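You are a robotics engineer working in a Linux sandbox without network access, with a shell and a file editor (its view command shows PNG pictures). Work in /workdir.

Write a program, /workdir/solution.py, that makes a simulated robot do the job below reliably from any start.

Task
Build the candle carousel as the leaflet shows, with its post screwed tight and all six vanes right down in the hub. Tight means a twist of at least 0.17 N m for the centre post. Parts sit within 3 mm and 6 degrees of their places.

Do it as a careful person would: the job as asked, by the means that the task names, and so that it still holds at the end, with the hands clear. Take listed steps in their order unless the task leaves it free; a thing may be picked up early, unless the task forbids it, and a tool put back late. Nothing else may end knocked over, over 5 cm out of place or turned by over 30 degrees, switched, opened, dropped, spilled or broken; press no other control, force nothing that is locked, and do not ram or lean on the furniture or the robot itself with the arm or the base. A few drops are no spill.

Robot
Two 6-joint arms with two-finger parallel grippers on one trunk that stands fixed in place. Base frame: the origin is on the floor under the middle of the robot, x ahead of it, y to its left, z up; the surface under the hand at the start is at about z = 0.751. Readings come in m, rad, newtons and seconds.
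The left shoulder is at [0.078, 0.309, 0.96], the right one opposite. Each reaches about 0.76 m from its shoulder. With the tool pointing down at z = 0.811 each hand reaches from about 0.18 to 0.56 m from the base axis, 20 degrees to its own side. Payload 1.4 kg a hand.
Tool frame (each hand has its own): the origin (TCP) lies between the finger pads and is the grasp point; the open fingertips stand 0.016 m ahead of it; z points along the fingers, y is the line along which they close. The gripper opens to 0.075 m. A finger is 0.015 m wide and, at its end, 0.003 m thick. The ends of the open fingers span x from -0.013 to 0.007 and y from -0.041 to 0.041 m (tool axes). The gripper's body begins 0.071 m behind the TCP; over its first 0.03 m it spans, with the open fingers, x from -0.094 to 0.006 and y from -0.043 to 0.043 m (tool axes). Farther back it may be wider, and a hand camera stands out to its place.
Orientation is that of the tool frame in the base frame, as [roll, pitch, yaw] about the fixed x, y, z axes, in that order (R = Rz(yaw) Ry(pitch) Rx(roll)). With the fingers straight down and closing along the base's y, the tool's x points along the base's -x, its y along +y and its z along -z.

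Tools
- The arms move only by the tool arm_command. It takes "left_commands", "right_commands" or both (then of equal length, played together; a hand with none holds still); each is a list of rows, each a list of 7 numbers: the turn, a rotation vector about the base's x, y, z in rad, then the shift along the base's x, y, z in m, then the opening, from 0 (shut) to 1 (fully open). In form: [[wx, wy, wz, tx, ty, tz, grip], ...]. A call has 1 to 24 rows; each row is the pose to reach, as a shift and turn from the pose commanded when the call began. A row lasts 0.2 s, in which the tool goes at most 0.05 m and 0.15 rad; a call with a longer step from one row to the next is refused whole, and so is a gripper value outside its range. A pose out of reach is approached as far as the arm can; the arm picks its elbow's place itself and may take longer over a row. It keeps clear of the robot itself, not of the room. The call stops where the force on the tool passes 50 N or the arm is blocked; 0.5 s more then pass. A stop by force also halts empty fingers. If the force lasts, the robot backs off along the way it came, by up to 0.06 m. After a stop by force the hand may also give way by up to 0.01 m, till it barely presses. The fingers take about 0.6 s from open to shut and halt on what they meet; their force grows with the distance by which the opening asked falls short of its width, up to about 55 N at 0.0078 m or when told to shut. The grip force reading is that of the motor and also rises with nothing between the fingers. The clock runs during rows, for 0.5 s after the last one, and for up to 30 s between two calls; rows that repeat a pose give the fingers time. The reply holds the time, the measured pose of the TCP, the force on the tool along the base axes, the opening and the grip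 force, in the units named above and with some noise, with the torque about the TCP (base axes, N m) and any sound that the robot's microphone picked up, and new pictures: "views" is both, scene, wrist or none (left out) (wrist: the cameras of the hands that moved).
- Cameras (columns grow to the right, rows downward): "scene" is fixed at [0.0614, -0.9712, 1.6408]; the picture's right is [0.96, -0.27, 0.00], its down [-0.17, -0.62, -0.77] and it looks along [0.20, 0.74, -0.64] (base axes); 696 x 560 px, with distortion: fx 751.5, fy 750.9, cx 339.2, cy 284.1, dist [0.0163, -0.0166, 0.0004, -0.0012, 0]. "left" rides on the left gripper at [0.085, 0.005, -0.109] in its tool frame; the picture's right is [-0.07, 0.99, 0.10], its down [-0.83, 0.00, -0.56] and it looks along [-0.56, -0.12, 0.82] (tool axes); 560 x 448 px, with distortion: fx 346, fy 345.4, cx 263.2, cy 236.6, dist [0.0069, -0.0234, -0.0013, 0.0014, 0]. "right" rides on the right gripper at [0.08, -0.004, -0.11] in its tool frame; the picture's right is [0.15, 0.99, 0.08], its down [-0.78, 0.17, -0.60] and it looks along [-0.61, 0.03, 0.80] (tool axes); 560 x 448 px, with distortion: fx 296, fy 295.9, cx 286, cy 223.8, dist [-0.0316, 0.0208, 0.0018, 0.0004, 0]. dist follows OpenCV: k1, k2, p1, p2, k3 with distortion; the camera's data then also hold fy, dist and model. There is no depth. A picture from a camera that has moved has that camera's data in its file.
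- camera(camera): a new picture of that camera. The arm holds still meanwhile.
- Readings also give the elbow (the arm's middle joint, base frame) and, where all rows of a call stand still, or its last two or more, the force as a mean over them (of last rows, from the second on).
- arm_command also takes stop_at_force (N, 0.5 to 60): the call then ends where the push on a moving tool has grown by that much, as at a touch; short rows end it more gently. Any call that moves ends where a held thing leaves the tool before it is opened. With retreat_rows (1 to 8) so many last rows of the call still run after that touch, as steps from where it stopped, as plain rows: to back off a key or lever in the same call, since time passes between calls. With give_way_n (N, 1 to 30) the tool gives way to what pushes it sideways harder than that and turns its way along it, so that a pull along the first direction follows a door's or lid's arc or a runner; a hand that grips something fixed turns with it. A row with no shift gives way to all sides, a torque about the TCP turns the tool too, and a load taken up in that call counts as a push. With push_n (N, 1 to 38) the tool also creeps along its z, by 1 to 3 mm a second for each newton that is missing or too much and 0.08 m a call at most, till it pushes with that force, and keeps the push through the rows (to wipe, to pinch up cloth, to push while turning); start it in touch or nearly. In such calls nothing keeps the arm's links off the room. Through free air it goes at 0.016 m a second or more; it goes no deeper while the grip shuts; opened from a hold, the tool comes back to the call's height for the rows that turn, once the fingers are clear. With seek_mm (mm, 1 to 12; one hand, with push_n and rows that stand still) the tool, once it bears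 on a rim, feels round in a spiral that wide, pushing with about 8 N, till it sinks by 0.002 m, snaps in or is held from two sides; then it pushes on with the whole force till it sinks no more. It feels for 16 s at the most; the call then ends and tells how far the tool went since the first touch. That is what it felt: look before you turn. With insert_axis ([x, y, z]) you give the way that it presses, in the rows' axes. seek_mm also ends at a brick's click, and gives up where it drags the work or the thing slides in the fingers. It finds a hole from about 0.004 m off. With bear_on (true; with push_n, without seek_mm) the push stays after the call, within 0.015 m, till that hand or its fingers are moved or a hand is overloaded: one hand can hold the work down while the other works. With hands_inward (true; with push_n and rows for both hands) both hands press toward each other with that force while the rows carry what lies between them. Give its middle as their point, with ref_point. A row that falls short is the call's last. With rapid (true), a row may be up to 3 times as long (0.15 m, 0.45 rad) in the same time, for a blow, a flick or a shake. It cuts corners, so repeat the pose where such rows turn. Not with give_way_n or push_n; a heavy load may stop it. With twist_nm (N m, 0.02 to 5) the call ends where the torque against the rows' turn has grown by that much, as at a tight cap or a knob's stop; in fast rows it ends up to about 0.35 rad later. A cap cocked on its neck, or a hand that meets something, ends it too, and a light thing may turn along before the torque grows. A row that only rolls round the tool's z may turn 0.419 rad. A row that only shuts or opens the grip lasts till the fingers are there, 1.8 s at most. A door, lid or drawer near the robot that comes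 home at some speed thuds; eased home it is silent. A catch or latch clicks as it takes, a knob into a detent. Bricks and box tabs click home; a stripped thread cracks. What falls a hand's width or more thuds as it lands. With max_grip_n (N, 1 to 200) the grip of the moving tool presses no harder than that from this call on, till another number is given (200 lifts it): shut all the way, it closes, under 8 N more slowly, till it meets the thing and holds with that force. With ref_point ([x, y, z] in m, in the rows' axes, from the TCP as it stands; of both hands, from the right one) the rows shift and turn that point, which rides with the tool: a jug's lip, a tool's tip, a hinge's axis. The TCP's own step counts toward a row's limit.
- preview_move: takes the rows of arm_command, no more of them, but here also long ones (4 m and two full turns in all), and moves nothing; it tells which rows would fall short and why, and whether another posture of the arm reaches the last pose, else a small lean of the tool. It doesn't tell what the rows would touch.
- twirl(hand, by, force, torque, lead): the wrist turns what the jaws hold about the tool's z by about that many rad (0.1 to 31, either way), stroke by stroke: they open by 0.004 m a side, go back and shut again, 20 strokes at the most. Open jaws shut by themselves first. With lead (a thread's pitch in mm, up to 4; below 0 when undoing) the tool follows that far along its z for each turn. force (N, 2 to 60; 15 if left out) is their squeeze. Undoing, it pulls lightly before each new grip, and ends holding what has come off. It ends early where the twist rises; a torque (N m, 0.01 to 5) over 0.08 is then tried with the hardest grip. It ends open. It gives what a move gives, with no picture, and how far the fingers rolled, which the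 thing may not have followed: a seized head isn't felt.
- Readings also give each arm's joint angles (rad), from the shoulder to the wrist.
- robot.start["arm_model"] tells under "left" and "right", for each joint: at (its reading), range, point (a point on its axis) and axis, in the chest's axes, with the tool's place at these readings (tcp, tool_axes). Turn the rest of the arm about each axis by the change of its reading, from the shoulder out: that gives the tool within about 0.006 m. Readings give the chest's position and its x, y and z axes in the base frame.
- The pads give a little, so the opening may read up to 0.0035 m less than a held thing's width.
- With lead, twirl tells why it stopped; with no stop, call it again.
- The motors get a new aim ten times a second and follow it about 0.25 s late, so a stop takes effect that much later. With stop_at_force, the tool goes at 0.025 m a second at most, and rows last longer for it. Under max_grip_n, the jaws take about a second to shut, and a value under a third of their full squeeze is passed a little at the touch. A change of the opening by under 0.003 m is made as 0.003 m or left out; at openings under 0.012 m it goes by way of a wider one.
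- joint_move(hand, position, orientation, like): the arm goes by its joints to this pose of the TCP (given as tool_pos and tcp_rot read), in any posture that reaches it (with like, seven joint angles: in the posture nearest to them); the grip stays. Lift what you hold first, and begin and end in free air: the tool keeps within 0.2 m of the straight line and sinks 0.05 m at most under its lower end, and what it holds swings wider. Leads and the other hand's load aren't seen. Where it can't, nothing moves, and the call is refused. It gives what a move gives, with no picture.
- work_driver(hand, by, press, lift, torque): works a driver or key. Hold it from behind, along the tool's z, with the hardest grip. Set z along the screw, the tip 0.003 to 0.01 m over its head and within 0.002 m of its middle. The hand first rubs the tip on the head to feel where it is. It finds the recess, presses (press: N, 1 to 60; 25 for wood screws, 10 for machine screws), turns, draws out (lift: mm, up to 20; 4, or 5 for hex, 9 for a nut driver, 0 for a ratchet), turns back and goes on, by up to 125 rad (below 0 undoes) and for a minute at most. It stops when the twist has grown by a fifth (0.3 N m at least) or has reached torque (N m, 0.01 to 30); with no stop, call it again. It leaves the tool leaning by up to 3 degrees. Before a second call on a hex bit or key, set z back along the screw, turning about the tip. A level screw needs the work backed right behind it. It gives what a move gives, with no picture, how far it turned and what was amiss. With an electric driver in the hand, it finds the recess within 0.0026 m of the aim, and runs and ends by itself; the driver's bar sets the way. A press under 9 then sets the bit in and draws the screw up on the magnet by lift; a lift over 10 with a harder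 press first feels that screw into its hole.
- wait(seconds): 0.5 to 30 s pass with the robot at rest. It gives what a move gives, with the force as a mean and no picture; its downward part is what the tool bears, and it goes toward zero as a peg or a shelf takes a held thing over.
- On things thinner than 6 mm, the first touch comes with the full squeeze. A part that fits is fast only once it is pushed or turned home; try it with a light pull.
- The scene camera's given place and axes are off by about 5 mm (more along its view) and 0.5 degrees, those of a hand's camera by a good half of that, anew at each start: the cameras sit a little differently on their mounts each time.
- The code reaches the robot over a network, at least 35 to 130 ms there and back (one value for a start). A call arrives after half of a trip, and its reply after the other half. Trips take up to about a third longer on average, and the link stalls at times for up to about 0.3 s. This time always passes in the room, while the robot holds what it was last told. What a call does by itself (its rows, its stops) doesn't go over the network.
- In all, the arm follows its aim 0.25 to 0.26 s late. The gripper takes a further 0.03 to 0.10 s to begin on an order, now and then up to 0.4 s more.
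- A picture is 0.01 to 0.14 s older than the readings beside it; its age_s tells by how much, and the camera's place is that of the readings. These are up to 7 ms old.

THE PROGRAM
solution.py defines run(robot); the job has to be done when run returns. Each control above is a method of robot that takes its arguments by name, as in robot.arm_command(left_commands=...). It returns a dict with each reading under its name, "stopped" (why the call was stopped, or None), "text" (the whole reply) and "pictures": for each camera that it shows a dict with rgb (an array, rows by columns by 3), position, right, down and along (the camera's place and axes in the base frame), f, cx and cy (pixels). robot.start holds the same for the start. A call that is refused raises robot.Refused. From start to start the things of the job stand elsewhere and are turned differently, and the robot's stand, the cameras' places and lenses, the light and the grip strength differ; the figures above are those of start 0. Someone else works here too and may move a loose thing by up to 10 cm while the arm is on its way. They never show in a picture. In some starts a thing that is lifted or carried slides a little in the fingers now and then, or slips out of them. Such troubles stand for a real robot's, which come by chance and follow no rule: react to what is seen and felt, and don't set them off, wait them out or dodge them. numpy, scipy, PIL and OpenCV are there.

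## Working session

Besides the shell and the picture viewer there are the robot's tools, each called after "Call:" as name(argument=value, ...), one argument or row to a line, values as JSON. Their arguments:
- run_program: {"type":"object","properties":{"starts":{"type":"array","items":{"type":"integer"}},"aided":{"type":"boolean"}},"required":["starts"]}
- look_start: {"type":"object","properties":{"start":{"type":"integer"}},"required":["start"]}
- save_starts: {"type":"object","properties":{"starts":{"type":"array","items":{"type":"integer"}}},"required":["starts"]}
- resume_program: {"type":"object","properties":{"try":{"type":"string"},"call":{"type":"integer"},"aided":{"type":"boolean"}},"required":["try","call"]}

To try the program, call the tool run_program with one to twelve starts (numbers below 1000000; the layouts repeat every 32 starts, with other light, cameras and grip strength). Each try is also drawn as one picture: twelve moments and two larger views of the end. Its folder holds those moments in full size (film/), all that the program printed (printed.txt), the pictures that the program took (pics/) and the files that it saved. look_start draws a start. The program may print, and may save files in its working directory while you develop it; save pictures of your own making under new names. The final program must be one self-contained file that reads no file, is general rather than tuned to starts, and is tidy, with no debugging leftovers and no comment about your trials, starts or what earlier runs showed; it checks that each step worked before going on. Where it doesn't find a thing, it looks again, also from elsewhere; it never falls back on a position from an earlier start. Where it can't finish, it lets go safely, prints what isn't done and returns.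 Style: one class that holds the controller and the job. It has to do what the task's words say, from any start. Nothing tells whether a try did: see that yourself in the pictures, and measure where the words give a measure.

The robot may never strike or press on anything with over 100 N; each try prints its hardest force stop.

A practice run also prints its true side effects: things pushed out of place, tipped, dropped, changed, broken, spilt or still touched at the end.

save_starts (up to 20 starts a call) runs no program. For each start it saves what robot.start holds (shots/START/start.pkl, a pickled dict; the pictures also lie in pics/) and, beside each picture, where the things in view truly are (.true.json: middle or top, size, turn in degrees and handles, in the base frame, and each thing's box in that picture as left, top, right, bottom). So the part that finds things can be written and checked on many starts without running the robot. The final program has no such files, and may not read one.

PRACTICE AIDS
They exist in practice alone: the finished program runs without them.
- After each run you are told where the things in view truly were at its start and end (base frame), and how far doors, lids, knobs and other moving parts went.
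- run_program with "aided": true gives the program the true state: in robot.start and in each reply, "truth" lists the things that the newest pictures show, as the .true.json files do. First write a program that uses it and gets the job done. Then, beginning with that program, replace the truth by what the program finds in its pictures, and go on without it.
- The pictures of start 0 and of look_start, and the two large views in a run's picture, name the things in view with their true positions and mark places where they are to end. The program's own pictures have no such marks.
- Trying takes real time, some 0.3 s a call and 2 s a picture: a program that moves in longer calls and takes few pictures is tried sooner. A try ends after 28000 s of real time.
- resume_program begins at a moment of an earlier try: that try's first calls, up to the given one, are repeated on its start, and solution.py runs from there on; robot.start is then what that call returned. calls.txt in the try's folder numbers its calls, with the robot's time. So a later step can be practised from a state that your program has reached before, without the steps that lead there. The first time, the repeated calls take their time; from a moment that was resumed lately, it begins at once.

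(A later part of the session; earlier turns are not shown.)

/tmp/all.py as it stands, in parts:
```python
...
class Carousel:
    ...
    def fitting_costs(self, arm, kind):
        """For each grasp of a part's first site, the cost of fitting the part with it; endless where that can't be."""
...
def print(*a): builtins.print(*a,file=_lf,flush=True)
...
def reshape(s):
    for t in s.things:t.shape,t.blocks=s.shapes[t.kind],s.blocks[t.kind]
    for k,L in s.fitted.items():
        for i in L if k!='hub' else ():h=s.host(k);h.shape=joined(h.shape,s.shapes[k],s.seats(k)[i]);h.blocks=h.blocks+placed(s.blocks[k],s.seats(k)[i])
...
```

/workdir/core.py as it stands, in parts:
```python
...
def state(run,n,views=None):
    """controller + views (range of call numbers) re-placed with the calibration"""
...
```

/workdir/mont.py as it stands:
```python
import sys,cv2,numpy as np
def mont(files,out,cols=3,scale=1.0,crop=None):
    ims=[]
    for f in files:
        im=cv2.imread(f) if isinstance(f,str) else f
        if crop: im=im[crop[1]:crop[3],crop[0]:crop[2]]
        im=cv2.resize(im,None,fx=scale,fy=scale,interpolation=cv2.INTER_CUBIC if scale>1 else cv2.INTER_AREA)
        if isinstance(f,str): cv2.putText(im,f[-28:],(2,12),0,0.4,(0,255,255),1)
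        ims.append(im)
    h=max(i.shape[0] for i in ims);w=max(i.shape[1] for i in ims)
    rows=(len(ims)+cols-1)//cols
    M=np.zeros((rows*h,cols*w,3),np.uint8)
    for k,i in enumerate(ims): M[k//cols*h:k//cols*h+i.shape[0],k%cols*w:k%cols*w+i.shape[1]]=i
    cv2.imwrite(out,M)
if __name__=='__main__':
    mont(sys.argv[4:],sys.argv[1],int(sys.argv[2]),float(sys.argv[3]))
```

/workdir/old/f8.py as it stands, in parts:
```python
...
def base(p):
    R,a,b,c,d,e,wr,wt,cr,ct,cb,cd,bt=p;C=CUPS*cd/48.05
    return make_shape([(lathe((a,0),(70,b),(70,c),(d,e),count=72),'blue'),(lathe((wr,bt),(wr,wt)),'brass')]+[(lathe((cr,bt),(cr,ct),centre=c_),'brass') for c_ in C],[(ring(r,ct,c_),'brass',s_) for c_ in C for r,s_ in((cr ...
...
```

```bash
cd /workdir && cat src/a_geom.py src/b_shapes.py; sed -n '1,12p;42,270p' src/c_vision.py
```

```text
"""Builds the candle carousel: post, four candles, hub and six vanes, in the leaflet's order.

Every part is found by fitting its outline to the hand cameras' pictures. The arms first
calibrate themselves on the carousel's base; from then on all poses are true ones, in metres
in the robot's base frame. The parts' own measures are in millimetres at their smallest size.
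"""
import cv2
import numpy as np
from numpy.linalg import inv, norm
from scipy import ndimage
from scipy.optimize import least_squares
from scipy.spatial import ConvexHull
from scipy.spatial.transform import Rotation
from scipy.stats import theilslopes

DEG = np.pi / 180
MM = 1e-3
X, Y, Z = np.eye(3)


class Record:
    """A bag of named values."""

    def __init__(self, **values):
        vars(self).update(values)


# ---------------------------------------------------------------- poses

def pose(turn=(0, 0, 0), place=(0, 0, 0)):
    """4 x 4 poses from rotation vectors and places (one or many)."""
    turn, place = np.broadcast_arrays(np.asarray(turn, float), np.asarray(place, float))
    T = np.zeros(turn.shape[:-1] + (4, 4))
    T[..., :3, :3] = Rotation.from_rotvec(turn.reshape(-1, 3).copy()).as_matrix().reshape(turn.shape + (3,))
    T[..., :3, 3] = place
    T[..., 3, 3] = 1
    return T


def shift(by):
    return pose(place=by)


def frame(place, z, x):
    """The pose at this place with this z axis, its x axis as near to x as can be."""
    T = shift(place)
    T[:3, 2] = unit(z)
    T[:3, 1] = unit(np.cross(z, x))
    T[:3, 0] = np.cross(T[:3, 1], T[:3, 2])
    return T


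def about(point, turn):
    """A turn about an axis through this point."""
    return pose(turn, point) @ shift(-np.asarray(point))


def twist(T):
    """Rotation vector and place of a pose, as six numbers."""
    return np.concatenate([Rotation.from_matrix(T[..., :3, :3]).as_rotvec(), T[..., :3, 3]], -1)


def apart(A, B, degrees, millimetres):
    """How far poses differ, counting so many degrees or millimetres as one."""
    return norm(twist(inv(A) @ B) / np.repeat([degrees * DEG, millimetres * MM], 3), axis=-1)


def between(A, B, parts):
    """Poses on the straight way from A to B."""
    parts = np.asarray(parts)[:, None]
    T = pose(parts * twist(B @ inv(A))[:3]) @ A
    T[:, :3, 3] = A[:3, 3] + parts * (B[:3, 3] - A[:3, 3])
    return T


def apply(T, points):
    return np.asarray(points) @ T[:3, :3].T + T[:3, 3]


def unit(v):
    return v / np.maximum(norm(v, axis=-1, keepdims=True), 1e-12)


def heading(v):
    return np.arctan2(v[..., 1], v[..., 0])


def angle(a, b):
    return np.arccos(np.clip((unit(a) * unit(b)).sum(-1), -1, 1))


def wrap(a, period=2 * np.pi):
    return (a + period / 2) % period - period / 2


def grid(*axes):
    """All combinations of the values, one per row."""
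    return np.stack(np.meshgrid(*axes, indexing="ij"), -1).reshape(-1, len(axes)).astype(float)


# ---------------------------------------------------------------- the arm

SHOULDER_OUT, UPPER_ARM, WRIST_LINK = 0.02, 0.264, 0.074
FOREARM, FOREARM_BEND = np.hypot(0.245, 0.06), np.arctan2(0.06, 0.245)
WRIST_TO_TCP = np.array([0.044, 0, 0.1663])
TOOL_AHEAD = pose(Y * np.pi / 2)
JOINT_LOW = np.array([-2.5, -1.53, 0.035, -1.535, -1.535, -2.059])
JOINT_HIGH = np.array([2.5, 2.05, 3.05, 1.535, 1.535, 2.059])
OPEN = 0.075


def forward(shoulder, q):
    """Tool pose, and the places of elbow, wrist pitch joint and wrist, for joint angles."""
    q = np.asarray(q)[..., None]
    out = np.cos(q[..., 0, :]) * X + np.sin(q[..., 0, :]) * Y
    upper = q[..., 1, :]
    fore = upper + q[..., 2, :] - FOREARM_BEND
    last = upper + q[..., 2, :] + q[..., 3, :]
    elbow = shoulder + SHOULDER_OUT * out + UPPER_ARM * (np.sin(upper) * out + np.cos(upper) * Z)
    knuckle = elbow + FOREARM * (np.sin(fore) * out + np.cos(fore) * Z)
    wrist = knuckle + WRIST_LINK * (np.sin(last) * out + np.cos(last) * Z)
    T = (pose(q[..., 0, :] * Z, wrist) @ pose((last - np.pi / 2) * Y) @ pose(q[..., 4, :] * Z)
         @ pose(q[..., 5, :] * X) @ TOOL_AHEAD @ shift(WRIST_TO_TCP))
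    return T, elbow, knuckle, wrist


def jacobian(shoulder, q):
    """Turn and shift of the tool for each joint's motion, one joint per row."""
    T, moved = forward(shoulder, q)[0], forward(shoulder, q + 1e-5 * np.eye(6))[0]
    return np.c_[twist(moved @ inv(T))[:, :3], moved[:, :3, 3] - T[:3, 3]] / 1e-5


def inverse(shoulder, T):
    """Joint angles for tool poses, and how far they stay from the arm's limits (below 0: out of reach)."""
    wrist = T[..., :3, 3] - T[..., :3, :3] @ WRIST_TO_TCP - shoulder
    swing = heading(wrist)
    R = pose(-swing[..., None] * Z) @ T @ TOOL_AHEAD.T
    pitch = np.arctan2(-R[..., 2, 0], R[..., 0, 0])
    side = np.arcsin(np.clip(R[..., 1, 0], -1, 1))
    roll = np.arctan2(-R[..., 1, 2], R[..., 1, 1])
    out = norm(wrist[..., :2], axis=-1) - SHOULDER_OUT - WRIST_LINK * np.cos(pitch)
    up = wrist[..., 2] + WRIST_LINK * np.sin(pitch)
    stretch = (out ** 2 + up ** 2 - UPPER_ARM ** 2 - FOREARM ** 2) / (2 * UPPER_ARM * FOREARM)
    bend = np.arccos(np.clip(stretch, -1, 1))
    upper = np.arctan2(out, up) - np.arctan2(FOREARM * np.sin(bend), UPPER_ARM + FOREARM * np.cos(bend))
    elbow = bend + FOREARM_BEND
    q = np.stack([swing, upper, elbow, pitch + np.pi / 2 - upper - elbow, side, roll], -1)
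    slack = np.minimum(q - JOINT_LOW, JOINT_HIGH - q).min(-1)
    return q, np.minimum(slack, 1.5 * (0.96 - stretch))


# ---------------------------------------------------------------- shapes

BASE_R, BASE_TOP, WASHER_TOP, STUD_TOP = 70, 16.6, 20.2, 28.6
CUP_FLOOR, CUP_TOP, CUP_R, CUP_BORE = 17.6, 31.25, 9.7, 7.2
CUPS = 48.05 * unit(np.array([[1., 1, 0], [-1, 1, 0], [-1, -1, 0], [1, -1, 0]]))
POST_R, POST_TOP, PIN_TOP = 11, 120.9, 145.8
CANDLE_R, CANDLE_TOP = 5.82, 68.8
HUB_R, HUB_TOP, SLOT_R, SLOT_DEPTH = 24, 24.1, 15.35, 15.8
STEM_HALF, TAB_DEPTH, BLADE_END = 5.9, 23.4, 81.7
BOARDS = {"vane board": [((-120, -129.5, 0), (120, 129.5, 5), "slate"), ((-110, -102, 5), (-87, 102, 30), "pale"),
                         ((7, -102, 5), (30, 102, 30), "pale")],
          "post board": [((-120, -129.5, 0), (120, 129.5, 10.5), "pale"), ((-94, -97, 10.5), (94, -60, 27), "brown")]}
LEAFLET_SHEET = pose(54.4 * DEG * X, -0.0965 * Y)


def ring(radius, z, centre=(0, 0), count=32):
    a = np.arange(count) * 2 * np.pi / count
    return np.c_[centre[0] + radius * np.cos(a), centre[1] + radius * np.sin(a), np.full(count, z)]


def lathe(*profile, centre=(0, 0), count=32):
    return np.vstack([ring(radius, z, centre, count) for radius, z in profile])


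def make_shape(pieces, marks=(), scale=MM):
    """A shape from convex pieces (corners, stuff) and flat marks on them (corners, stuff, sign).

    A mark's sign is 1 where the stuff lies inside it and -1 where it lies around it.
    """
    items = [Record(corners=c * scale, stuff=stuff, sign=1) for c, stuff in pieces]
    for item in items:
        item.planes = np.unique(ConvexHull(item.corners).equations.round(6), axis=0)
        item.centre = (item.corners.min(0) + item.corners.max(0)) / 2
        item.radius = norm(item.corners - item.centre, axis=1).max()
    return Record(pieces=items, marks=[Record(corners=c * scale, stuff=s, sign=g) for c, s, g in marks])


def part_shapes(scale):
    """The shapes of the carousel's parts at this scale (metres per nominal millimetre)."""
    cups = [(lathe((CUP_R, BASE_TOP), (CUP_R, CUP_TOP), centre=c), "brass") for c in CUPS]
    rims = [(ring(r, CUP_TOP, c), "brass", sign) for c in CUPS for r, sign in ((CUP_R, 1), (CUP_BORE, -1))]
    disc = lathe((BASE_R, 2.9), (BASE_R, 11.8), (65, 16.3), count=72)
    washer = lathe((12.75, BASE_TOP), (12.75, WASHER_TOP))
    post = [(lathe((12.95, 0), (12.95, 7.8), (10.5, 11.3)), "brown"),
            (lathe((10.5, 11.3), (6.85, 27.7)), "brown"),
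            (lathe((6.85, 27.7), (6.72, 75.6)), "brown"),
            (lathe((6.72, 75.6), (POST_R, 88.2), (POST_R, POST_TOP - 3), (7, POST_TOP)), "brown"),
            (lathe((1.5, POST_TOP), (1.5, PIN_TOP), count=8), None)]
    candle = lathe((5.3, 0), (CANDLE_R, 1.8), (CANDLE_R, CANDLE_TOP - 2.4), (4.1, CANDLE_TOP), count=24)
    hub = lathe((HUB_R - .8, 0), (HUB_R, .8), (HUB_R, HUB_TOP - .8), (HUB_R - .8, HUB_TOP), count=60)
    slot = grid([SLOT_R - 5.25, SLOT_R + 5.25], [-2.33, 2.33], [HUB_TOP])
    slots = [(apply(pose(k * 60 * DEG * Z), slot), "dark", 1) for k in range(6)]
    corner = np.linspace(104.6, 0, 7) * DEG
    half = np.vstack([[31.1, 10.2], np.c_[BLADE_END - 7.4 + 7.4 * np.cos(corner), 13.75 + 7.4 * np.sin(corner)]])
    blade = np.array([[x, y * side, z] for x, y in half for side in (-1, 1) for z in (-0.7, 0.7)])
    vane = [apply(pose(30 * DEG * X), blade), grid([-4.6, 36], [-1.9, 1.9], [-STEM_HALF, STEM_HALF]),
            grid([-4.6, 4.6], [-1.9, 1.9], [-TAB_DEPTH, STEM_HALF])]
    sheet = apply(LEAFLET_SHEET, grid([-0.21, 0.21], [0, 0.326], [-0.002, 0]))
    return {"base": make_shape([(disc, "blue"), (washer, "brass")] + cups, rims, scale),
            "post": make_shape(post, (), scale),
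            "candle": make_shape([(candle, "red")], (), scale),
            "hub": make_shape([(hub, "ruddy")], slots, scale),
            "vane": make_shape([(corners, "pale") for corners in vane], (), scale),
            "leaflet": make_shape([(sheet, "white")], (), 1.0),
            **{kind: make_shape([(grid(*zip(low, high)), stuff) for low, high, stuff in boxes], (), scale)
               for kind, boxes in BOARDS.items()}}


def joined(shape, part, T):
    """The shape with a part added at T."""
    pieces = make_shape([(apply(T, piece.corners), piece.stuff) for piece in part.pieces], (), 1.0).pieces
    return Record(pieces=shape.pieces + pieces, marks=shape.marks)


def gripper_shape(opening):
    """Fingers and body of a gripper, in its tool frame."""
    cuts = np.array([[[5.3, 0, 16], [5.3, 2.6, 16], [-6.7, 0, 16], [-6.7, 2.6, 16]],
                     [[4.8, 0, -11], [4.8, 8.4, -11], [-29.5, .5, -11], [-29.5, 8.4, -11]],
                     [[6.2, 3, -58], [6.2, 26.2, -58], [-80, 6.4, -58], [-80, 26.2, -58]]]) + Y * opening / MM / 2
    fingers = [(cuts[k:k + 2].reshape(-1, 3) * [1, side, 1], "dark") for k in (0, 1) for side in (-1, 1)]
    wide = max(45, opening / MM / 2 + 30)
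    return make_shape(fingers + [(grid([-95, 9], [-wide, wide], [-92, -57]), None),
                                 (grid([-72, -16], [-28, 28], [-200, -92]), None)])


# ---------------------------------------------------------------- pictures

# The passes of a fit: how many pixels each reaches, and whether it goes by sharp contrast rather than by colour.
ROUGH = ((12, False), (8, False), (5, False), (5, True), (3, True), (2, True), (1.5, True))
CLOSE = ROUGH[1:]
FINE = ((3, False),) + ROUGH[4:]


def step(x):
    return 0.5 + 0.5 * np.tanh(x / 2)



def make_view(picture, white=np.ones(3, np.float32)):
    """A picture freed of its lens distortion, with its colour maps and its camera's pose."""
    focal = np.array([picture["f"], picture.get("fy", picture["f"])])
    centre = np.array([picture["cx"], picture["cy"]])
    K = np.array([[focal[0], 0, centre[0]], [0, focal[1], centre[1]], [0, 0, 1]])
    height, width = picture["rgb"].shape[:2]
    dist = np.array(picture.get("dist", np.zeros(5)), float)
    u, v = cv2.initUndistortRectifyMap(K, dist, None, K, (width, height), cv2.CV_32FC1)
    rgb = cv2.remap(np.asarray(picture["rgb"], np.uint8), u, v, cv2.INTER_CUBIC, borderMode=cv2.BORDER_REPLICATE)
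    valid = ((u > 1) & (u < width - 2) & (v > 1) & (v < height - 2)).astype(np.float32)
    return Record(rgb=rgb, valid=valid, focal=focal, centre=centre, T=camera_pose(picture),
                  maps=colour_maps(rgb, white), hands=[])


def project(view, points):
    p = apply(inv(view.T), points)
    return p[..., :2] / np.maximum(p[..., 2:], 0.005) * view.focal + view.centre


def rays(view, pixels):
    flat = (np.asarray(pixels) - view.centre) / view.focal
    return unit(np.concatenate([flat, np.ones_like(flat[..., :1])], -1)) @ view.T[:3, :3].T


def on_level(view, pixels, z):
    """Where the pixels' rays meet the height z."""
    ray = rays(view, pixels)
    return view.T[:3, 3] + ray * (z - view.T[2, 3]) / np.minimum(ray[..., 2:], -1e-3)


def sample(image, pixels):
    pixels = pixels.astype(np.float32)
    return cv2.remap(image, pixels[..., 0], pixels[..., 1], cv2.INTER_LINEAR).astype(np.float32)


def silhouette(view, things, stuff=False):
    """Mask of the things in the picture; with stuff, only where that stuff shows."""
    mask = np.zeros(view.valid.shape, np.uint8)
    for thing in things:
        for piece in thing.shape.pieces:
            corners = apply(thing.T, piece.corners)
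            if apply(inv(view.T), corners)[:, 2].max() > 0.01:
                hull = cv2.convexHull((project(view, corners).clip(-2e4, 2e4) * 16).astype(np.int32))
                cv2.fillConvexPoly(mask, hull, int(stuff in (False, piece.stuff)), shift=4)
    return mask


def first_hit(piece, eye, ends, swell=0.0):
    """How far along the ways from eye to ends (1: at the end) each enters the piece; inf where it misses."""
    way = ends - eye
    hit = np.full(len(way), np.inf)
    near = norm(np.cross(unit(way), piece.centre - eye), axis=1) < piece.radius + 2 * swell
    if near.any():
        slope = way[near] @ piece.planes[:, :3].T + 1e-15
        part = (swell - piece.planes[:, :3] @ eye - piece.planes[:, 3]) / slope
        enter, leave = np.where(slope < 0, part, 0).max(1), np.where(slope > 0, part, np.inf).min(1)
        hit[near] = np.where(enter < leave, enter, np.inf)
    return hit


def outline(view, thing, others, gap):
    """Points on the thing's visible edges (in its own frame), their picture normals and their items."""
    items = thing.shape.pieces + thing.shape.marks
    points, normals, owner = [np.zeros((0, 3))], [np.zeros((0, 2))], [np.zeros(0, int)]
    for k, item in enumerate(items):
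        if item.stuff is None:
            continue
        pixels = project(view, apply(thing.T, item.corners))
        a = cv2.convexHull(pixels.astype(np.float32), returnPoints=False)[:, 0]
        b = np.roll(a, -1)
        length = norm(pixels[b] - pixels[a], axis=1)
        along, ends = unit(pixels[b] - pixels[a]), np.cumsum(length)
        at = np.arange(gap / 2, min(ends[-1], 2500), gap)
        before, side, after = (np.searchsorted(ends, (at + d) % max(ends[-1], 1e-9)) for d in (-1.5, 0, 1.5))
        straight = (along[before] * along[after]).sum(1) > 0.7
        at, side = at[straight], side[straight]
        part = ((ends[side] - at) / length[side])[:, None]
        points.append(item.corners[a[side]] * part + item.corners[b[side]] * (1 - part))
        normals.append(along[side, ::-1] * [1, -1])
        owner.append(np.full(len(at), k))
    points, normals, owner = np.vstack(points), np.vstack(normals), np.concatenate(owner)
    camera = inv(thing.T) @ view.T
    eye = camera[:3, 3]
    far = norm(points - eye, axis=1)
    beside = points + normals @ camera[:3, :2].T * (2 * far / view.focal[0])[:, None]
    keep = np.ones(len(points), bool)
    for k, piece in enumerate(thing.shape.pieces):
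        alike = np.array([item.stuff == piece.stuff for item in items])[owner]
        covered = first_hit(piece, eye, points) < 1 - 0.4 * MM / far
        merged = first_hit(piece, eye, beside) < np.where(alike, np.inf, 1 - 4 * MM / far)
        keep &= (owner == k) | ~(covered | merged & (owner < len(thing.shape.pieces)))
    total = max(keep.sum(), 1)
    for other in others:
        into = inv(other.T) @ thing.T
        start, ends = apply(into, eye), apply(into, points)
        for piece in other.shape.pieces:
            keep &= first_hit(piece, start, ends, 0.8 * MM) > 1 - 2 * MM / far
    return points[keep], normals[keep], owner[keep], total


def find_edges(view, thing, others, reach, sharp):
    """Seeks each outline point's edge across the outline: by the stuff's colour map or, sharp, by any contrast."""
    points, normals, owner, total = outline(view, thing, others + view.hands, 2 if sharp else 3)
    if len(points) == 0:
        return Record(points=points, normals=normals, pixels=normals, weight=np.zeros(0), total=total)
    items = thing.shape.pieces + thing.shape.marks
    pixels = project(view, apply(thing.T, points))
    offsets = np.arange(-reach - 3, reach + 3.01, 0.5)
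    lines = pixels[:, None] + offsets[:, None] * normals[:, None]
    stuff = np.zeros(lines.shape[:2])
    for k in np.unique(owner):
        stuff[owner == k] = items[k].sign * likeness(view, items[k].stuff, lines[owner == k])
    count = len(offsets) - 12
    score = sum(stuff[:, 6 - j:6 - j + count] - stuff[:, 6 + j:6 + j + count] for j in (2, 4, 6)) / 3
    weight, likely = np.clip((score.max(1) - 0.2) / 0.4, 0, 1), 1.0
    if sharp:
        likely = 0.25 + (stuff[:, 3:-9] - stuff[:, 9:-3]).clip(0, 1)
        rgb = sum(sample(view.rgb, lines + d * normals[:, None, ::-1] * [1, -1]) for d in (-1, 0, 1)) / 3
        score = norm(rgb[:, 8:-4] + rgb[:, 7:-5] - rgb[:, 5:-7] - rgb[:, 4:-8], axis=2) / 2
        weight = np.clip((score.max(1) - 6) / 25, 0, 1) * (0.3 + 0.7 * weight)
    offsets, row = offsets[6:-6], np.arange(len(points))
    best = (score * likely * np.exp(-0.35 * (offsets / reach) ** 2)).argmax(1)
    for _ in range(2):
        best = best.clip(1, count - 2)
        best += np.stack([score[row, best + d] for d in (-1, 0, 1)]).argmax(0) - 1
    weight = weight * ((best > 0) & (best < count - 1))
    best = best.clip(1, count - 2)
    left, top, right = (score[row, best + d] for d in (-1, 0, 1))
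    offset = offsets[best] + 0.5 * np.clip(0.5 * (left - right) / np.minimum(left - 2 * top + right, -1e-6), -1, 1)
    seen = sample(view.valid, lines).min(1) > 0.99
    return Record(points=points[seen], normals=normals[seen], weight=weight[seen], total=total,
                  pixels=(pixels + offset[:, None] * normals)[seen])


def fit(views, things, others=(), passes=ROUGH, view_doubt=(0.4 * DEG, 1.5 * MM)):
    """Moves the things till their outlines lie on the pictures' edges.

    Each thing's doubt (six spreads in its own frame) ties it to the pose it came with. The first
    view counts as exact; the others' cameras may give by view_doubt. Sets each thing's match (the
    share of its visible outline that found an edge), seen (the share that is visible) and spread.
    """
    views = [Record(**vars(view)) for view in views]
    bodies = list(things) + views[1:]
    anchors = [body.T for body in bodies]
    ties = np.concatenate([thing.doubt for thing in things] + [np.repeat(view_doubt, 3)] * (len(views) - 1)) ** -2.0
    for reach, sharp in passes:
        found = [(i, j, find_edges(view, thing, [o for o in [*things, *others] if o is not thing], reach, sharp))
                 for i, thing in enumerate(things) for j, view in enumerate(views)]
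        for width in max(reach / 4, 0.5) * np.array([2, 1, 1]):
            H = np.diag(ties)
            g = ties * np.concatenate([twist(inv(body.T) @ anchor) for body, anchor in zip(bodies, anchors)])
            for i, j, edges in found:
                view = views[j]
                into = inv(view.T) @ things[i].T
                p = apply(into, edges.points)
                edges.miss = ((edges.pixels - p[:, :2] / p[:, 2:] * view.focal - view.centre) * edges.normals).sum(1)
                pull = edges.normals * view.focal / p[:, 2:]
                pull = np.c_[pull, -(pull * p[:, :2]).sum(1) / p[:, 2]]
                J = np.zeros((len(p), len(ties)))
                J[:, 6 * i:6 * i + 6] = np.c_[np.cross(edges.points, pull @ into[:3, :3]), pull @ into[:3, :3]]
                if j:
                    column = 6 * (len(things) + j - 1)
                    J[:, column:column + 6] = -np.c_[np.cross(p, pull), pull]
                weight = edges.weight / (width ** 2 + edges.miss ** 2) / 3
                H += J.T @ (J * weight[:, None])
                g += J.T @ (weight * edges.miss)
            for body, change in zip(bodies, np.linalg.solve(H, g).reshape(-1, 6)):
                body.T = body.T @ pose(change[:3], change[3:])
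    covariance = inv(H)
    for i, thing in enumerate(things):
        mine = [edges for k, _, edges in found if k == i]
        good = np.concatenate([(abs(edges.miss) < 1) & (edges.weight > 0.2) for edges in mine])
        thing.match, thing.support = good.sum() / max(len(good), 12), 2 * good.sum() - len(good)
        thing.seen = max(len(edges.points) / edges.total for edges in mine)
        thing.spread = covariance[6 * i:6 * i + 6, 6 * i:6 * i + 6]
    return views


def filled(view, thing, others):
    """How much of the thing's visible bulk shows its stuff."""
    stuff, eye = thing.shape.pieces[0].stuff, view.T[:3, 3]
    dots = np.vstack([apply(thing.T, piece.centre + part * (piece.corners - piece.centre))
                      for piece in thing.shape.pieces if piece.stuff == stuff for part in (0.3, 0.6)])
    free = sample(view.valid, project(view, dots[None]))[0] > 0.99
    for other in [thing, *others, *view.hands]:
        for piece in other.shape.pieces:
            if other is not thing or piece.stuff != stuff:
                free &= first_hit(piece, apply(inv(other.T), eye), apply(inv(other.T), dots), 1 * MM) > 1
    return (likeness(view, stuff, project(view, dots[None]))[0] @ free + 3) / (free.sum() + 3)


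def slide_onto(view, thing, stuff, reach):
    """Moves the thing across the picture, by up to reach pixels, onto the best patch of its stuff."""
    inner = silhouette(view, [thing], stuff)
    outer = cv2.dilate(inner, np.ones((11, 11), np.uint8))
    x, y, w, h = cv2.boundingRect(outer)
    if w == 0:
        return
    evidence = (likeness(view, stuff) - 0.5) * view.valid * (1 - silhouette(view, view.hands))
    evidence = np.pad(evidence.astype(np.float32), reach)[y:y + h + 2 * reach, x:x + w + 2 * reach]
    score = cv2.matchTemplate(evidence, (2.0 * inner - outer).astype(np.float32)[y:y + h, x:x + w], cv2.TM_CCORR)
    middle = np.array([x + w / 2, y + h / 2])
    old, new = rays(view, [middle, middle + cv2.minMaxLoc(score)[3] - reach])
    thing.T = about(view.T[:3, 3], np.cross(old, new)) @ thing.T


def spin_onto(views, thing, span):
    """Turns the thing about its own axis, within this span, till its pieces and marks show their stuffs."""
    angles = np.arange(-span / 2, span / 2, 2 * DEG)
    turns, score = pose(angles[:, None] * Z), -0.1 * abs(angles)
    for item in thing.shape.pieces + thing.shape.marks:
        dots = (item.corners + item.corners.mean(0)) / 2 @ np.swapaxes(turns[:, :3, :3], 1, 2)
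        for view in views if item.stuff else ():
            score += item.sign * likeness(view, item.stuff, project(view, apply(thing.T, dots))).mean(1)
    thing.T = thing.T @ turns[score.argmax()]


def doubt(lean, turn, across, along=None):
    """Spreads of a pose in its own frame, from degrees and millimetres; turn and along are about its z."""
    return np.array([lean * DEG, lean * DEG, turn * DEG, across * MM, across * MM, (along or across) * MM])
```

```bash
cd /workdir && ./lr 042_start19 640 900 "locate|held|meas" | head -50; echo; ./lr 042_start3 440 660 "locate|held|meas" | head -50
```

```text
#650 grasp right vane cost 4.9 r1 w47 lean 128 slack 0.85 lag(0.1 -0.6 -1.3) F(0 -1 -1) w63.8
#664 grasp left vane cost 5.5 r1 w4 lean 38 slack 0.69 lag(-0.3 0.7 -0.7) F(-1 0 0) w22.3
#680 grasp right vane cost 4.9 r1 w47 lean 128 slack 0.84 lag(-0.3 -0.4 0.0) F(-1 -1 -1) w64.8
#694 grasp left vane cost 5.5 r1 w4 lean 38 slack 0.68 lag(0.3 0.7 0.1) F(-0 1 0) w22.3
#708 grasp right vane cost 4.9 r1 w47 lean 128 slack 0.85 lag(0.3 0.3 -0.8) F(0 -1 0) w64.8
Setback: no hand gets the vane the right way round.
#713 at install > fetch
#741 grasp left vane cost 5.4 r1 w4 lean 38 slack 0.68 lag(0.4 0.2 0.6) F(-2 0 -0) w22.1
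#758 grasp right vane cost 4.9 r1 w47 lean 128 slack 0.85 lag(0.2 -0.1 -0.3) F(-0 0 1) w64.8
#773 grasp left vane cost 5.4 r1 w4 lean 38 slack 0.68 lag(-0.4 0.5 -0.2) F(-1 1 0) w23.5
#788 grasp right vane cost 4.9 r1 w47 lean 128 slack 0.85 lag(-0.1 0.3 0.5) F(-1 -0 -0) w64.8
#803 grasp left vane cost 5.4 r1 w4 lean 38 slack 0.68 lag(0.5 -0.4 1.2) F(-1 0 0) w23.5
Setback: no hand gets the vane the right way round.
#808 at install > fetch
#848 map 11 missing {} edge 0.38 base (0.495 -0.082 0.746) 0.93
 vane (0.58 0.11 0.76) 0.91 err(12 5 -8) tilt 30/31 dyaw 0
 vane (0.47 0.06 0.75) 0.91 err(11 4 -6) tilt 89/90 dyaw -1
#856 grasp left vane cost 5.4 r1 w2 lean 108 slack 0.85 lag(-0.4 -0.2 -0.3) F(0 -0 0) w21.6
#872 grasp right vane cost 3.2 r0 w4 lean 30 slack 0.19 lag(-0.0 0.4 0.1) F(0 -1 -0) w21.6
#877 seat 2 cost 2.6

#440 tighten (0.52 0.53 0.58)
#449 CHECKPOINT install candle
#457 grasp right candle cost 1.9 r0 w13 lean 45 slack 0.72 lag(-0.3 0.0 -0.3) F(-0 -1 -1) w30.7
#461 seat 2 cost 0.5
#464 seat 0 cost inf
#473 grasp left base cost 5.7 r1 w24 lean 23 slack 0.67 lag(0.1 -0.5 0.5) F(-0 0 1) w41.9
#479 seat 0 cost inf
#487 grasp left base cost 5.7 r1 w24 lean 23 slack 0.67 lag(-0.7 -0.3 -0.1) F(-1 1 -0) w42.6
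#493 seat 0 cost inf
#501 grasp left base cost 5.7 r1 w24 lean 23 slack 0.66 lag(-0.1 0.2 0.8) F(1 -1 0) w42.6
#507 seat 0 cost inf
#515 grasp left base cost 5.7 r1 w24 lean 23 slack 0.65 lag(-0.2 0.2 -0.7) F(-1 0 1) w42.6
#521 seat 0 cost inf
#529 grasp left base cost 5.7 r1 w24 lean 23 slack 0.65 lag(0.2 0.5 -1.1) F(1 1 0) w42.6
#535 seat 0 cost inf
#542 grasp left base cost 5.7 r1 w24 lean 23 slack 0.64 lag(-0.2 -0.5 0.2) F(1 0 2) w42.6
#548 seat 0 cost inf
#556 grasp left base cost 5.7 r1 w24 lean 23 slack 0.68 lag(0.4 0.5 0.6) F(-0 0 0) w42.6
Setback: no seat can be reached with the candle.
#562 at install > start_part > bring_over
#592 grasp left candle cost 4.9 r1 w13 lean 98 slack 0.84 lag(-0.0 -0.2 -1.2) F(0 0 -1) w31.0
#609 grasp right candle cost 1.6 r0 w13 lean 53 slack 0.77 lag(-0.1 0.4 0.6) F(-1 0 -0) w32.3
#614 seat 1 cost 0.6
#653 CHECKPOINT install candle
#657 reach lag(-1.3 -0.9 -2.3) F(0 -0 1) w30.4
Setback: the candle isn't where it was seen.
```

```bash
cd /workdir && export OMP_NUM_THREADS=1; ./lr 042_start3 457 466; ./lr 042_start3 653 700 | head -8; ./lr 042_start19 600 650 "locate|meas" | tail -8; grep -h "grasp.*vane\|seat" runs/042_start19/out.txt | sed -n '14,60p' | cut -c1-75; cat > /tmp/a.py <<'E'
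import sys;sys.path.insert(0,'/workdir')
from core import *
s=state('042_start19',713)[0];reshape(s)
for arm in s.arms:
    c=s.fitting_costs(arm,'vane');F=s.grasps['vane'][0];print(arm.side,norm((s.base.T[:3,3]-arm.shoulder)[:2]),[(F.yaw[k],F.lean[k],round(c[k],1)) for k in np.flatnonzero(np.isfinite(c))])
print(s.bench[:3,3],s.table)
E
python3 /tmp/a.py
```

```text
#457 grasp right candle cost 1.9 r0 w13 lean 45 slack 0.72 lag(-0.3 0.0 -0.3) F(-0 -1 -1) w30.7
#461 held (0.2 -0.0 0.0)d (-0.4 -0.2 -0.6)mm m0.96 lag(1.1 1.5 1.5) F(0 0 -0) w12.5
#461 seat 2 cost 0.5
#463 held (5.5 -9.0 0.4)d (-2.1 -1.5 2.1)mm m0.79 lag(1.7 -1.7 4.2) F(-0 -0 -1) w12.5
#464 locate base (-0.2 -0.2 0.1)d (-2.9 1.6 -1.5)mm m0.79 err(-10 2 0) tilt 0/0
#464 seat 0 cost inf
#653 CHECKPOINT install candle
#655 locate candle (1.5 0.3 -0.0)d (-0.4 -1.4 -0.9)mm m0.83 err(-9 -0 -2) tilt 2/0
#657 locate candle (-0.0 -0.0 0.0)d (-0.0 0.0 0.0)mm m0.36 err(-9 -0 -2) tilt 2/0
#657 reach lag(-1.3 -0.9 -2.3) F(0 -0 1) w30.4
Setback: the candle isn't where it was seen.
#657 at install > fetch > pick > reach_for > reach_for > locate > locate
#601 held (0.1 -0.2 -1.1)d (0.1 -0.1 0.0)mm m0.89 lag(-0.5 0.3 -3.1) F(2 0 -0) w52.8
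#629 CHECKPOINT install vane
#635 grasp left vane cost 6.5 r1 w4 lean 38 slack 0.39 lag(-0.6 -0.1 -0.9) F(-1 0 1) w22.1
#639 held (-1.0 -0.3 -0.0)d (0.2 -0.1 -0.1)mm m0.96 lag(0.0 1.1 -2.3) F(-0 0 0) w3.4
#642 held (-0.2 0.0 0.0)d (-0.4 0.0 -0.2)mm m0.95 lag(0.1 0.5 -1.8) F(0 -0 -0) w3.4
#650 grasp right vane cost 4.9 r1 w47 lean 128 slack 0.85 lag(0.1 -0.6 -1.3) F(0 -1 -1) w63.8
#741 t1380 grasp left vane cost 5.4 r1 w4 lean 38 slack 0.68 lag(0.4 0.2 0.
#758 t1417 grasp right vane cost 4.9 r1 w47 lean 128 slack 0.85 lag(0.2 -0.
#773 t1448 grasp left vane cost 5.4 r1 w4 lean 38 slack 0.68 lag(-0.4 0.5 -
#788 t1478 grasp right vane cost 4.9 r1 w47 lean 128 slack 0.85 lag(-0.1 0.
#803 t1509 grasp left vane cost 5.4 r1 w4 lean 38 slack 0.68 lag(0.5 -0.4 1
#856 t1616 grasp left vane cost 5.4 r1 w2 lean 108 slack 0.85 lag(-0.4 -0.2
#872 t1651 grasp right vane cost 3.2 r0 w4 lean 30 slack 0.19 lag(-0.0 0.4 
#877 t1661 seat 2 cost 2.6
#932 t1762 grasp left vane cost 9.2 r2 w47 lean 33 slack 0.71 lag(-0.5 0.2 
#947 t1797 grasp right vane cost 5.6 r1 w4 lean 75 slack 0.57 lag(0.2 0.5 -
#962 t1832 grasp left vane cost 4.9 r1 w47 lean 150 slack 0.80 lag(0.2 0.3 
#976 t1863 grasp right vane cost 2.1 r0 w4 lean 38 slack 0.47 lag(0.3 0.5 -
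#981 t1876 seat 1 cost 4.2
#1040 t1987 grasp left vane cost 9.3 r2 w47 lean 31 slack 0.52 lag(-0.4 0.4
#1056 t2025 grasp right vane cost 5.5 r1 w4 lean 75 slack 0.74 lag(-0.3 0.3
#1073 t2065 grasp left vane cost 4.9 r1 w47 lean 150 slack 0.80 lag(0.1 0.5
#1087 t2096 grasp right vane cost 2.0 r0 w4 lean 38 slack 0.48 lag(-0.5 0.5
#1092 t2108 seat 0 cost 5.0
#1155 t2231 grasp left vane cost 6.2 r1 w4 lean 38 slack 0.52 lag(1.1 0.4 0
#1171 t2266 grasp right vane cost 4.9 r1 w47 lean 128 slack 0.84 lag(-0.4 -
#1186 t2301 grasp left vane cost 5.5 r1 w4 lean 98 slack 0.50 lag(-0.0 -0.3
#1201 t2337 grasp right vane cost 3.4 r0 w4 lean 23 slack 0.48 lag(-0.3 0.4
#1206 t2348 seat 3 cost 4.0
#1250 t2427 grasp left vane cost 9.5 r2 w47 lean 33 slack 0.24 lag(0.5 -0.5
#1265 t2462 grasp right vane cost 5.6 r1 w4 lean 75 slack 0.58 lag(0.1 0.2 
#1280 t2498 grasp left vane cost 4.9 r1 w47 lean 150 slack 0.81 lag(0.2 0.7
#1295 t2531 grasp right vane cost 2.0 r0 w4 lean 38 slack 0.47 lag(0.2 -0.4
#1300 t2543 seat 5 cost 3.8
#1352 t2647 grasp left vane cost 9.8 r2 w47 lean 47 slack 0.16 lag(-0.3 0.1
#1367 t2683 grasp right vane cost 5.6 r1 w4 lean 180 slack 0.59 lag(0.1 0.1
#1382 t2718 grasp left vane cost 5.0 r1 w47 lean 52 slack 0.62 lag(0.2 0.5 
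#1398 t2757 grasp right vane cost 2.2 r0 w4 lean 30 slack 0.35 lag(-0.2 0.5
#1403 t2767 seat 4 cost 4.7
left 0.5766421564494152 [(180.0, 37.5, 4.4)]
right 0.4866522091011116 [(0.0, 30.0, 1.0), (0.0, 37.5, 0.9), (180.0, 22.5, 2.3), (180.0, 30.0, 3.0), (180.0, 37.5, 3.8)]
[ 0.384 -0.098  0.746] 0.7461387636336745
```

View /workdir/runs/042_start19/film.png

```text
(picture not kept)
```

```bash
cd /workdir && export OMP_NUM_THREADS=1; ./lr 042_start8 955 1032 "locate" | cut -c1-130| tail -14; ./lr 042_start8 1395 1445 | cut -c1-130| tail -12; echo; ./lr 042_start23 1625 1760 "locate|map|err" | cut -c1-130 | head -40; cat pv.py | head -12
```

```text
#959 meas vane h20.7 (0.4 -0.3) (-0.1 -0.1 0.0) m0.80 0.84 lag(-0.1 -0.4 0.5) F(2 -1 -0) w3.4 P56
#964 meas vane h20.2 (-0.2 -0.2) (-0.1 0.1 -0.1) m0.80 0.81 lag(-0.1 -0.3 -0.0) F(0 0 -0) w3.4 P56
#967 meas vane h16.6 (0.3 -0.1) (-0.4 -2.5 0.5) m0.79 0.83 lag(0.5 0.7 2.8) F(0 -0 1) w3.4 P55
#970 meas vane h16.0 (0.1 0.1) (-0.9 -5.0 1.6) m0.81 0.84 lag(1.0 0.0 2.0) F(0 -0 -0) w3.1 P54
#973 meas vane h-1.1 (0.4 -0.5) (-1.0 0.2 0.5) m0.97 0.85 lag(-0.5 0.9 -2.0) F(1 0 8) w3.1 P53
#979 meas vane h-3.6 (2.2 0.6) (1.1 -4.0 -1.3) m0.71 0.85 lag(0.1 -0.2 -0.3) F(-1 1 -1) w14.2 P53
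Setback: the vane doesn't sit right down.
#979 at install
#1016 map 7 missing {} edge 0.36 base (0.468 0.103 0.745) 0.89
 vane (0.53 0.10 0.94) 0.36 err(1 -7 -2) tilt 3/2 dyaw -1
 vane (0.72 0.48 0.75) 0.94 err(5 -7 -6) tilt 136/137 dyaw -1
#1030 reach lag(-3.5 0.2 13.6) F(-1 0 4) w15.6
Setback: the fingers don't get round the vane.
#1030 at install > take_again > reach_for > reach_for
#1409 grasp left hub cost 1.3 r0 w0 lean 23 slack 0.29 lag(-0.0 -0.1 -0.2) F(0 -1 -0) w0.0
#1413 locate hub (-0.9 -0.3 -7.0)d (0.0 -1.3 0.0)mm m0.83 err(1 -7 -2) tilt 2/3
#1416 locate hub (0.1 -0.5 -0.4)d (2.2 0.2 -0.8)mm m0.72 err(-1 -8 -3) tilt 3/3
#1418 locate hub (0.0 0.1 0.0)d (0.5 0.3 0.1)mm m0.76 err(-1 -9 -2) tilt 3/3
#1421 grasp left hub cost 1.3 r0 w0 lean 23 slack 0.48 lag(-0.4 -0.0 -0.3) F(-1 1 0) w0.0
#1425 locate hub (0.5 2.1 -2.9)d (-2.0 -1.0 0.2)mm m0.85 err(1 -7 -2) tilt 2/3
#1426 try cost 24.7 w13/23 slant 36 at (17 1 -0) lee 6
#1428 locate vane (0.5 -0.3 0.1)d (0.1 -0.4 0.3)mm m0.99 err(6 -5 -3) tilt 132/133 dyaw -0
#1430 locate vane (2.4 -0.8 -0.2)d (-1.6 -1.5 -1.6)mm m0.88 err(7 -7 -3) tilt 134/133 dyaw -1
#1440 grasp left vane cost 24.7 r2 w13 lean 123 slack 0.02 lag(1.2 2.7 2.7) F(0 -0 0) w23.0
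Setback: the left arm can't reach where it has to go.
#1442 at install > fetch > pick > glide > follow > within_reach

#1625 meas vane h32.4 (1.1 5.4) (0.5 3.8 1.1) m0.91 0.84 lag(-1.4 0.2 1.8) F(-1 -1 -0) w3.1 P-2
#1628 meas vane h24.3 (0.5 0.6) (0.3 0.4 0.7) m0.93 0.80 lag(0.6 0.1 0.7) F(0 0 -0) w3.1 P-2
#1633 meas vane h19.7 (0.1 0.6) (0.3 0.3 -1.3) m0.88 0.81 lag(-0.1 -0.1 -0.9) F(-0 1 -0) w3.1 P-2
#1640 meas vane h20.9 (-0.1 -0.3) (0.5 -0.2 0.7) m0.87 0.79 lag(-0.4 -0.3 0.4) F(1 -0 0) w3.1 P-2
#1643 meas vane h15.7 (0.2 0.3) (-0.9 -5.1 -1.6) m0.82 0.82 lag(1.0 1.2 2.1) F(-0 -0 0) w3.1 P-2
#1646 meas vane h15.6 (0.0 -0.4) (-2.9 -4.6 -1.3) m0.85 0.85 lag(1.1 1.0 2.1) F(-1 -1 0) w3.1 P-2
#1649 meas vane h9.8 (1.9 0.4) (1.5 -4.3 -0.7) m0.88 0.80 lag(0.1 0.0 8.4) F(-1 -1 8) w3.1 P-1
#1652 meas vane h4.7 (1.1 0.1) (0.6 -4.9 -1.2) m0.49 0.78 lag(1.1 -0.6 -2.1) F(0 0 13) w3.1 P0
Setback: the vane or its seat isn't where it should be.
#1652 at install > push_home > measure > measure
#1715 grasp right vane cost 2.6 r0 w4 lean 22 slack 0.35 lag(0.6 -0.0 0.3) F(-1 -0 0) w14.8
#1718 meas vane h-0.8 (0.3 0.2) (0.0 1.4 -0.0) m0.84 0.74 lag(0.1 1.3 -0.0) F(0 -1 1) w14.8 P0
#1723 meas vane h-0.8 (-0.0 0.4) (0.9 -0.8 0.3) m0.91 0.77 lag(1.1 -0.6 -1.7) F(0 0 2) w3.1 P1
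#1726 meas vane h0.5 (-0.6 -0.9) (-1.8 1.3 -3.2) m0.92 0.76 lag(-0.6 1.1 -1.6) F(-1 -2 6) w3.1 P0
#1729 meas vane h-0.9 (2.7 0.4) (0.9 -1.2 -0.8) m0.89 0.82 lag(-1.0 -1.5 0.6) F(1 0 16) w3.1 P3
#1735 meas vane h-0.2 (2.7 0.9) (1.5 0.1 -0.1) m0.84 0.79 lag(-0.6 0.3 -1.4) F(0 0 -1) w13.2 P2
Setback: the vane doesn't sit right down.
#1735 at install
# pv.py size cols run:n,n,... -> v/a.png (snapshots by call number; a-b ranges allowed)
import glob,cv2,sys,os,numpy as np
size,cols=int(sys.argv[1]),int(sys.argv[2]);F=[]
for a in sys.argv[3:]:
    r,ns=a.split(':');D=sorted(glob.glob('/workdir/runs/%s'%(r if '_' in r else '*_start'+r)))[-1]
    for n in ns.split(','):
        for k in range(int(n.split('-')[0]),int(n.split('-')[-1])+1):F+=glob.glob(D+'/views/%04d_*.jpg'%k)
I=[cv2.resize(cv2.imread(f),(size,size),interpolation=cv2.INTER_AREA) for f in F];I+=[I[0]*0]*(-len(I)%cols)
if os.path.exists('/workdir/v/a.png'):os.remove('/workdir/v/a.png')
cv2.imwrite('/workdir/v/a.png',np.vstack([np.hstack(I[i:i+cols]) for i in range(0,len(I),cols)]))
```

```bash
cd /workdir && python3 pv.py 300 4 3:657 8:978-979,1020-1024 23:1651-1652,1734-1735
```

```text
(no output)
```

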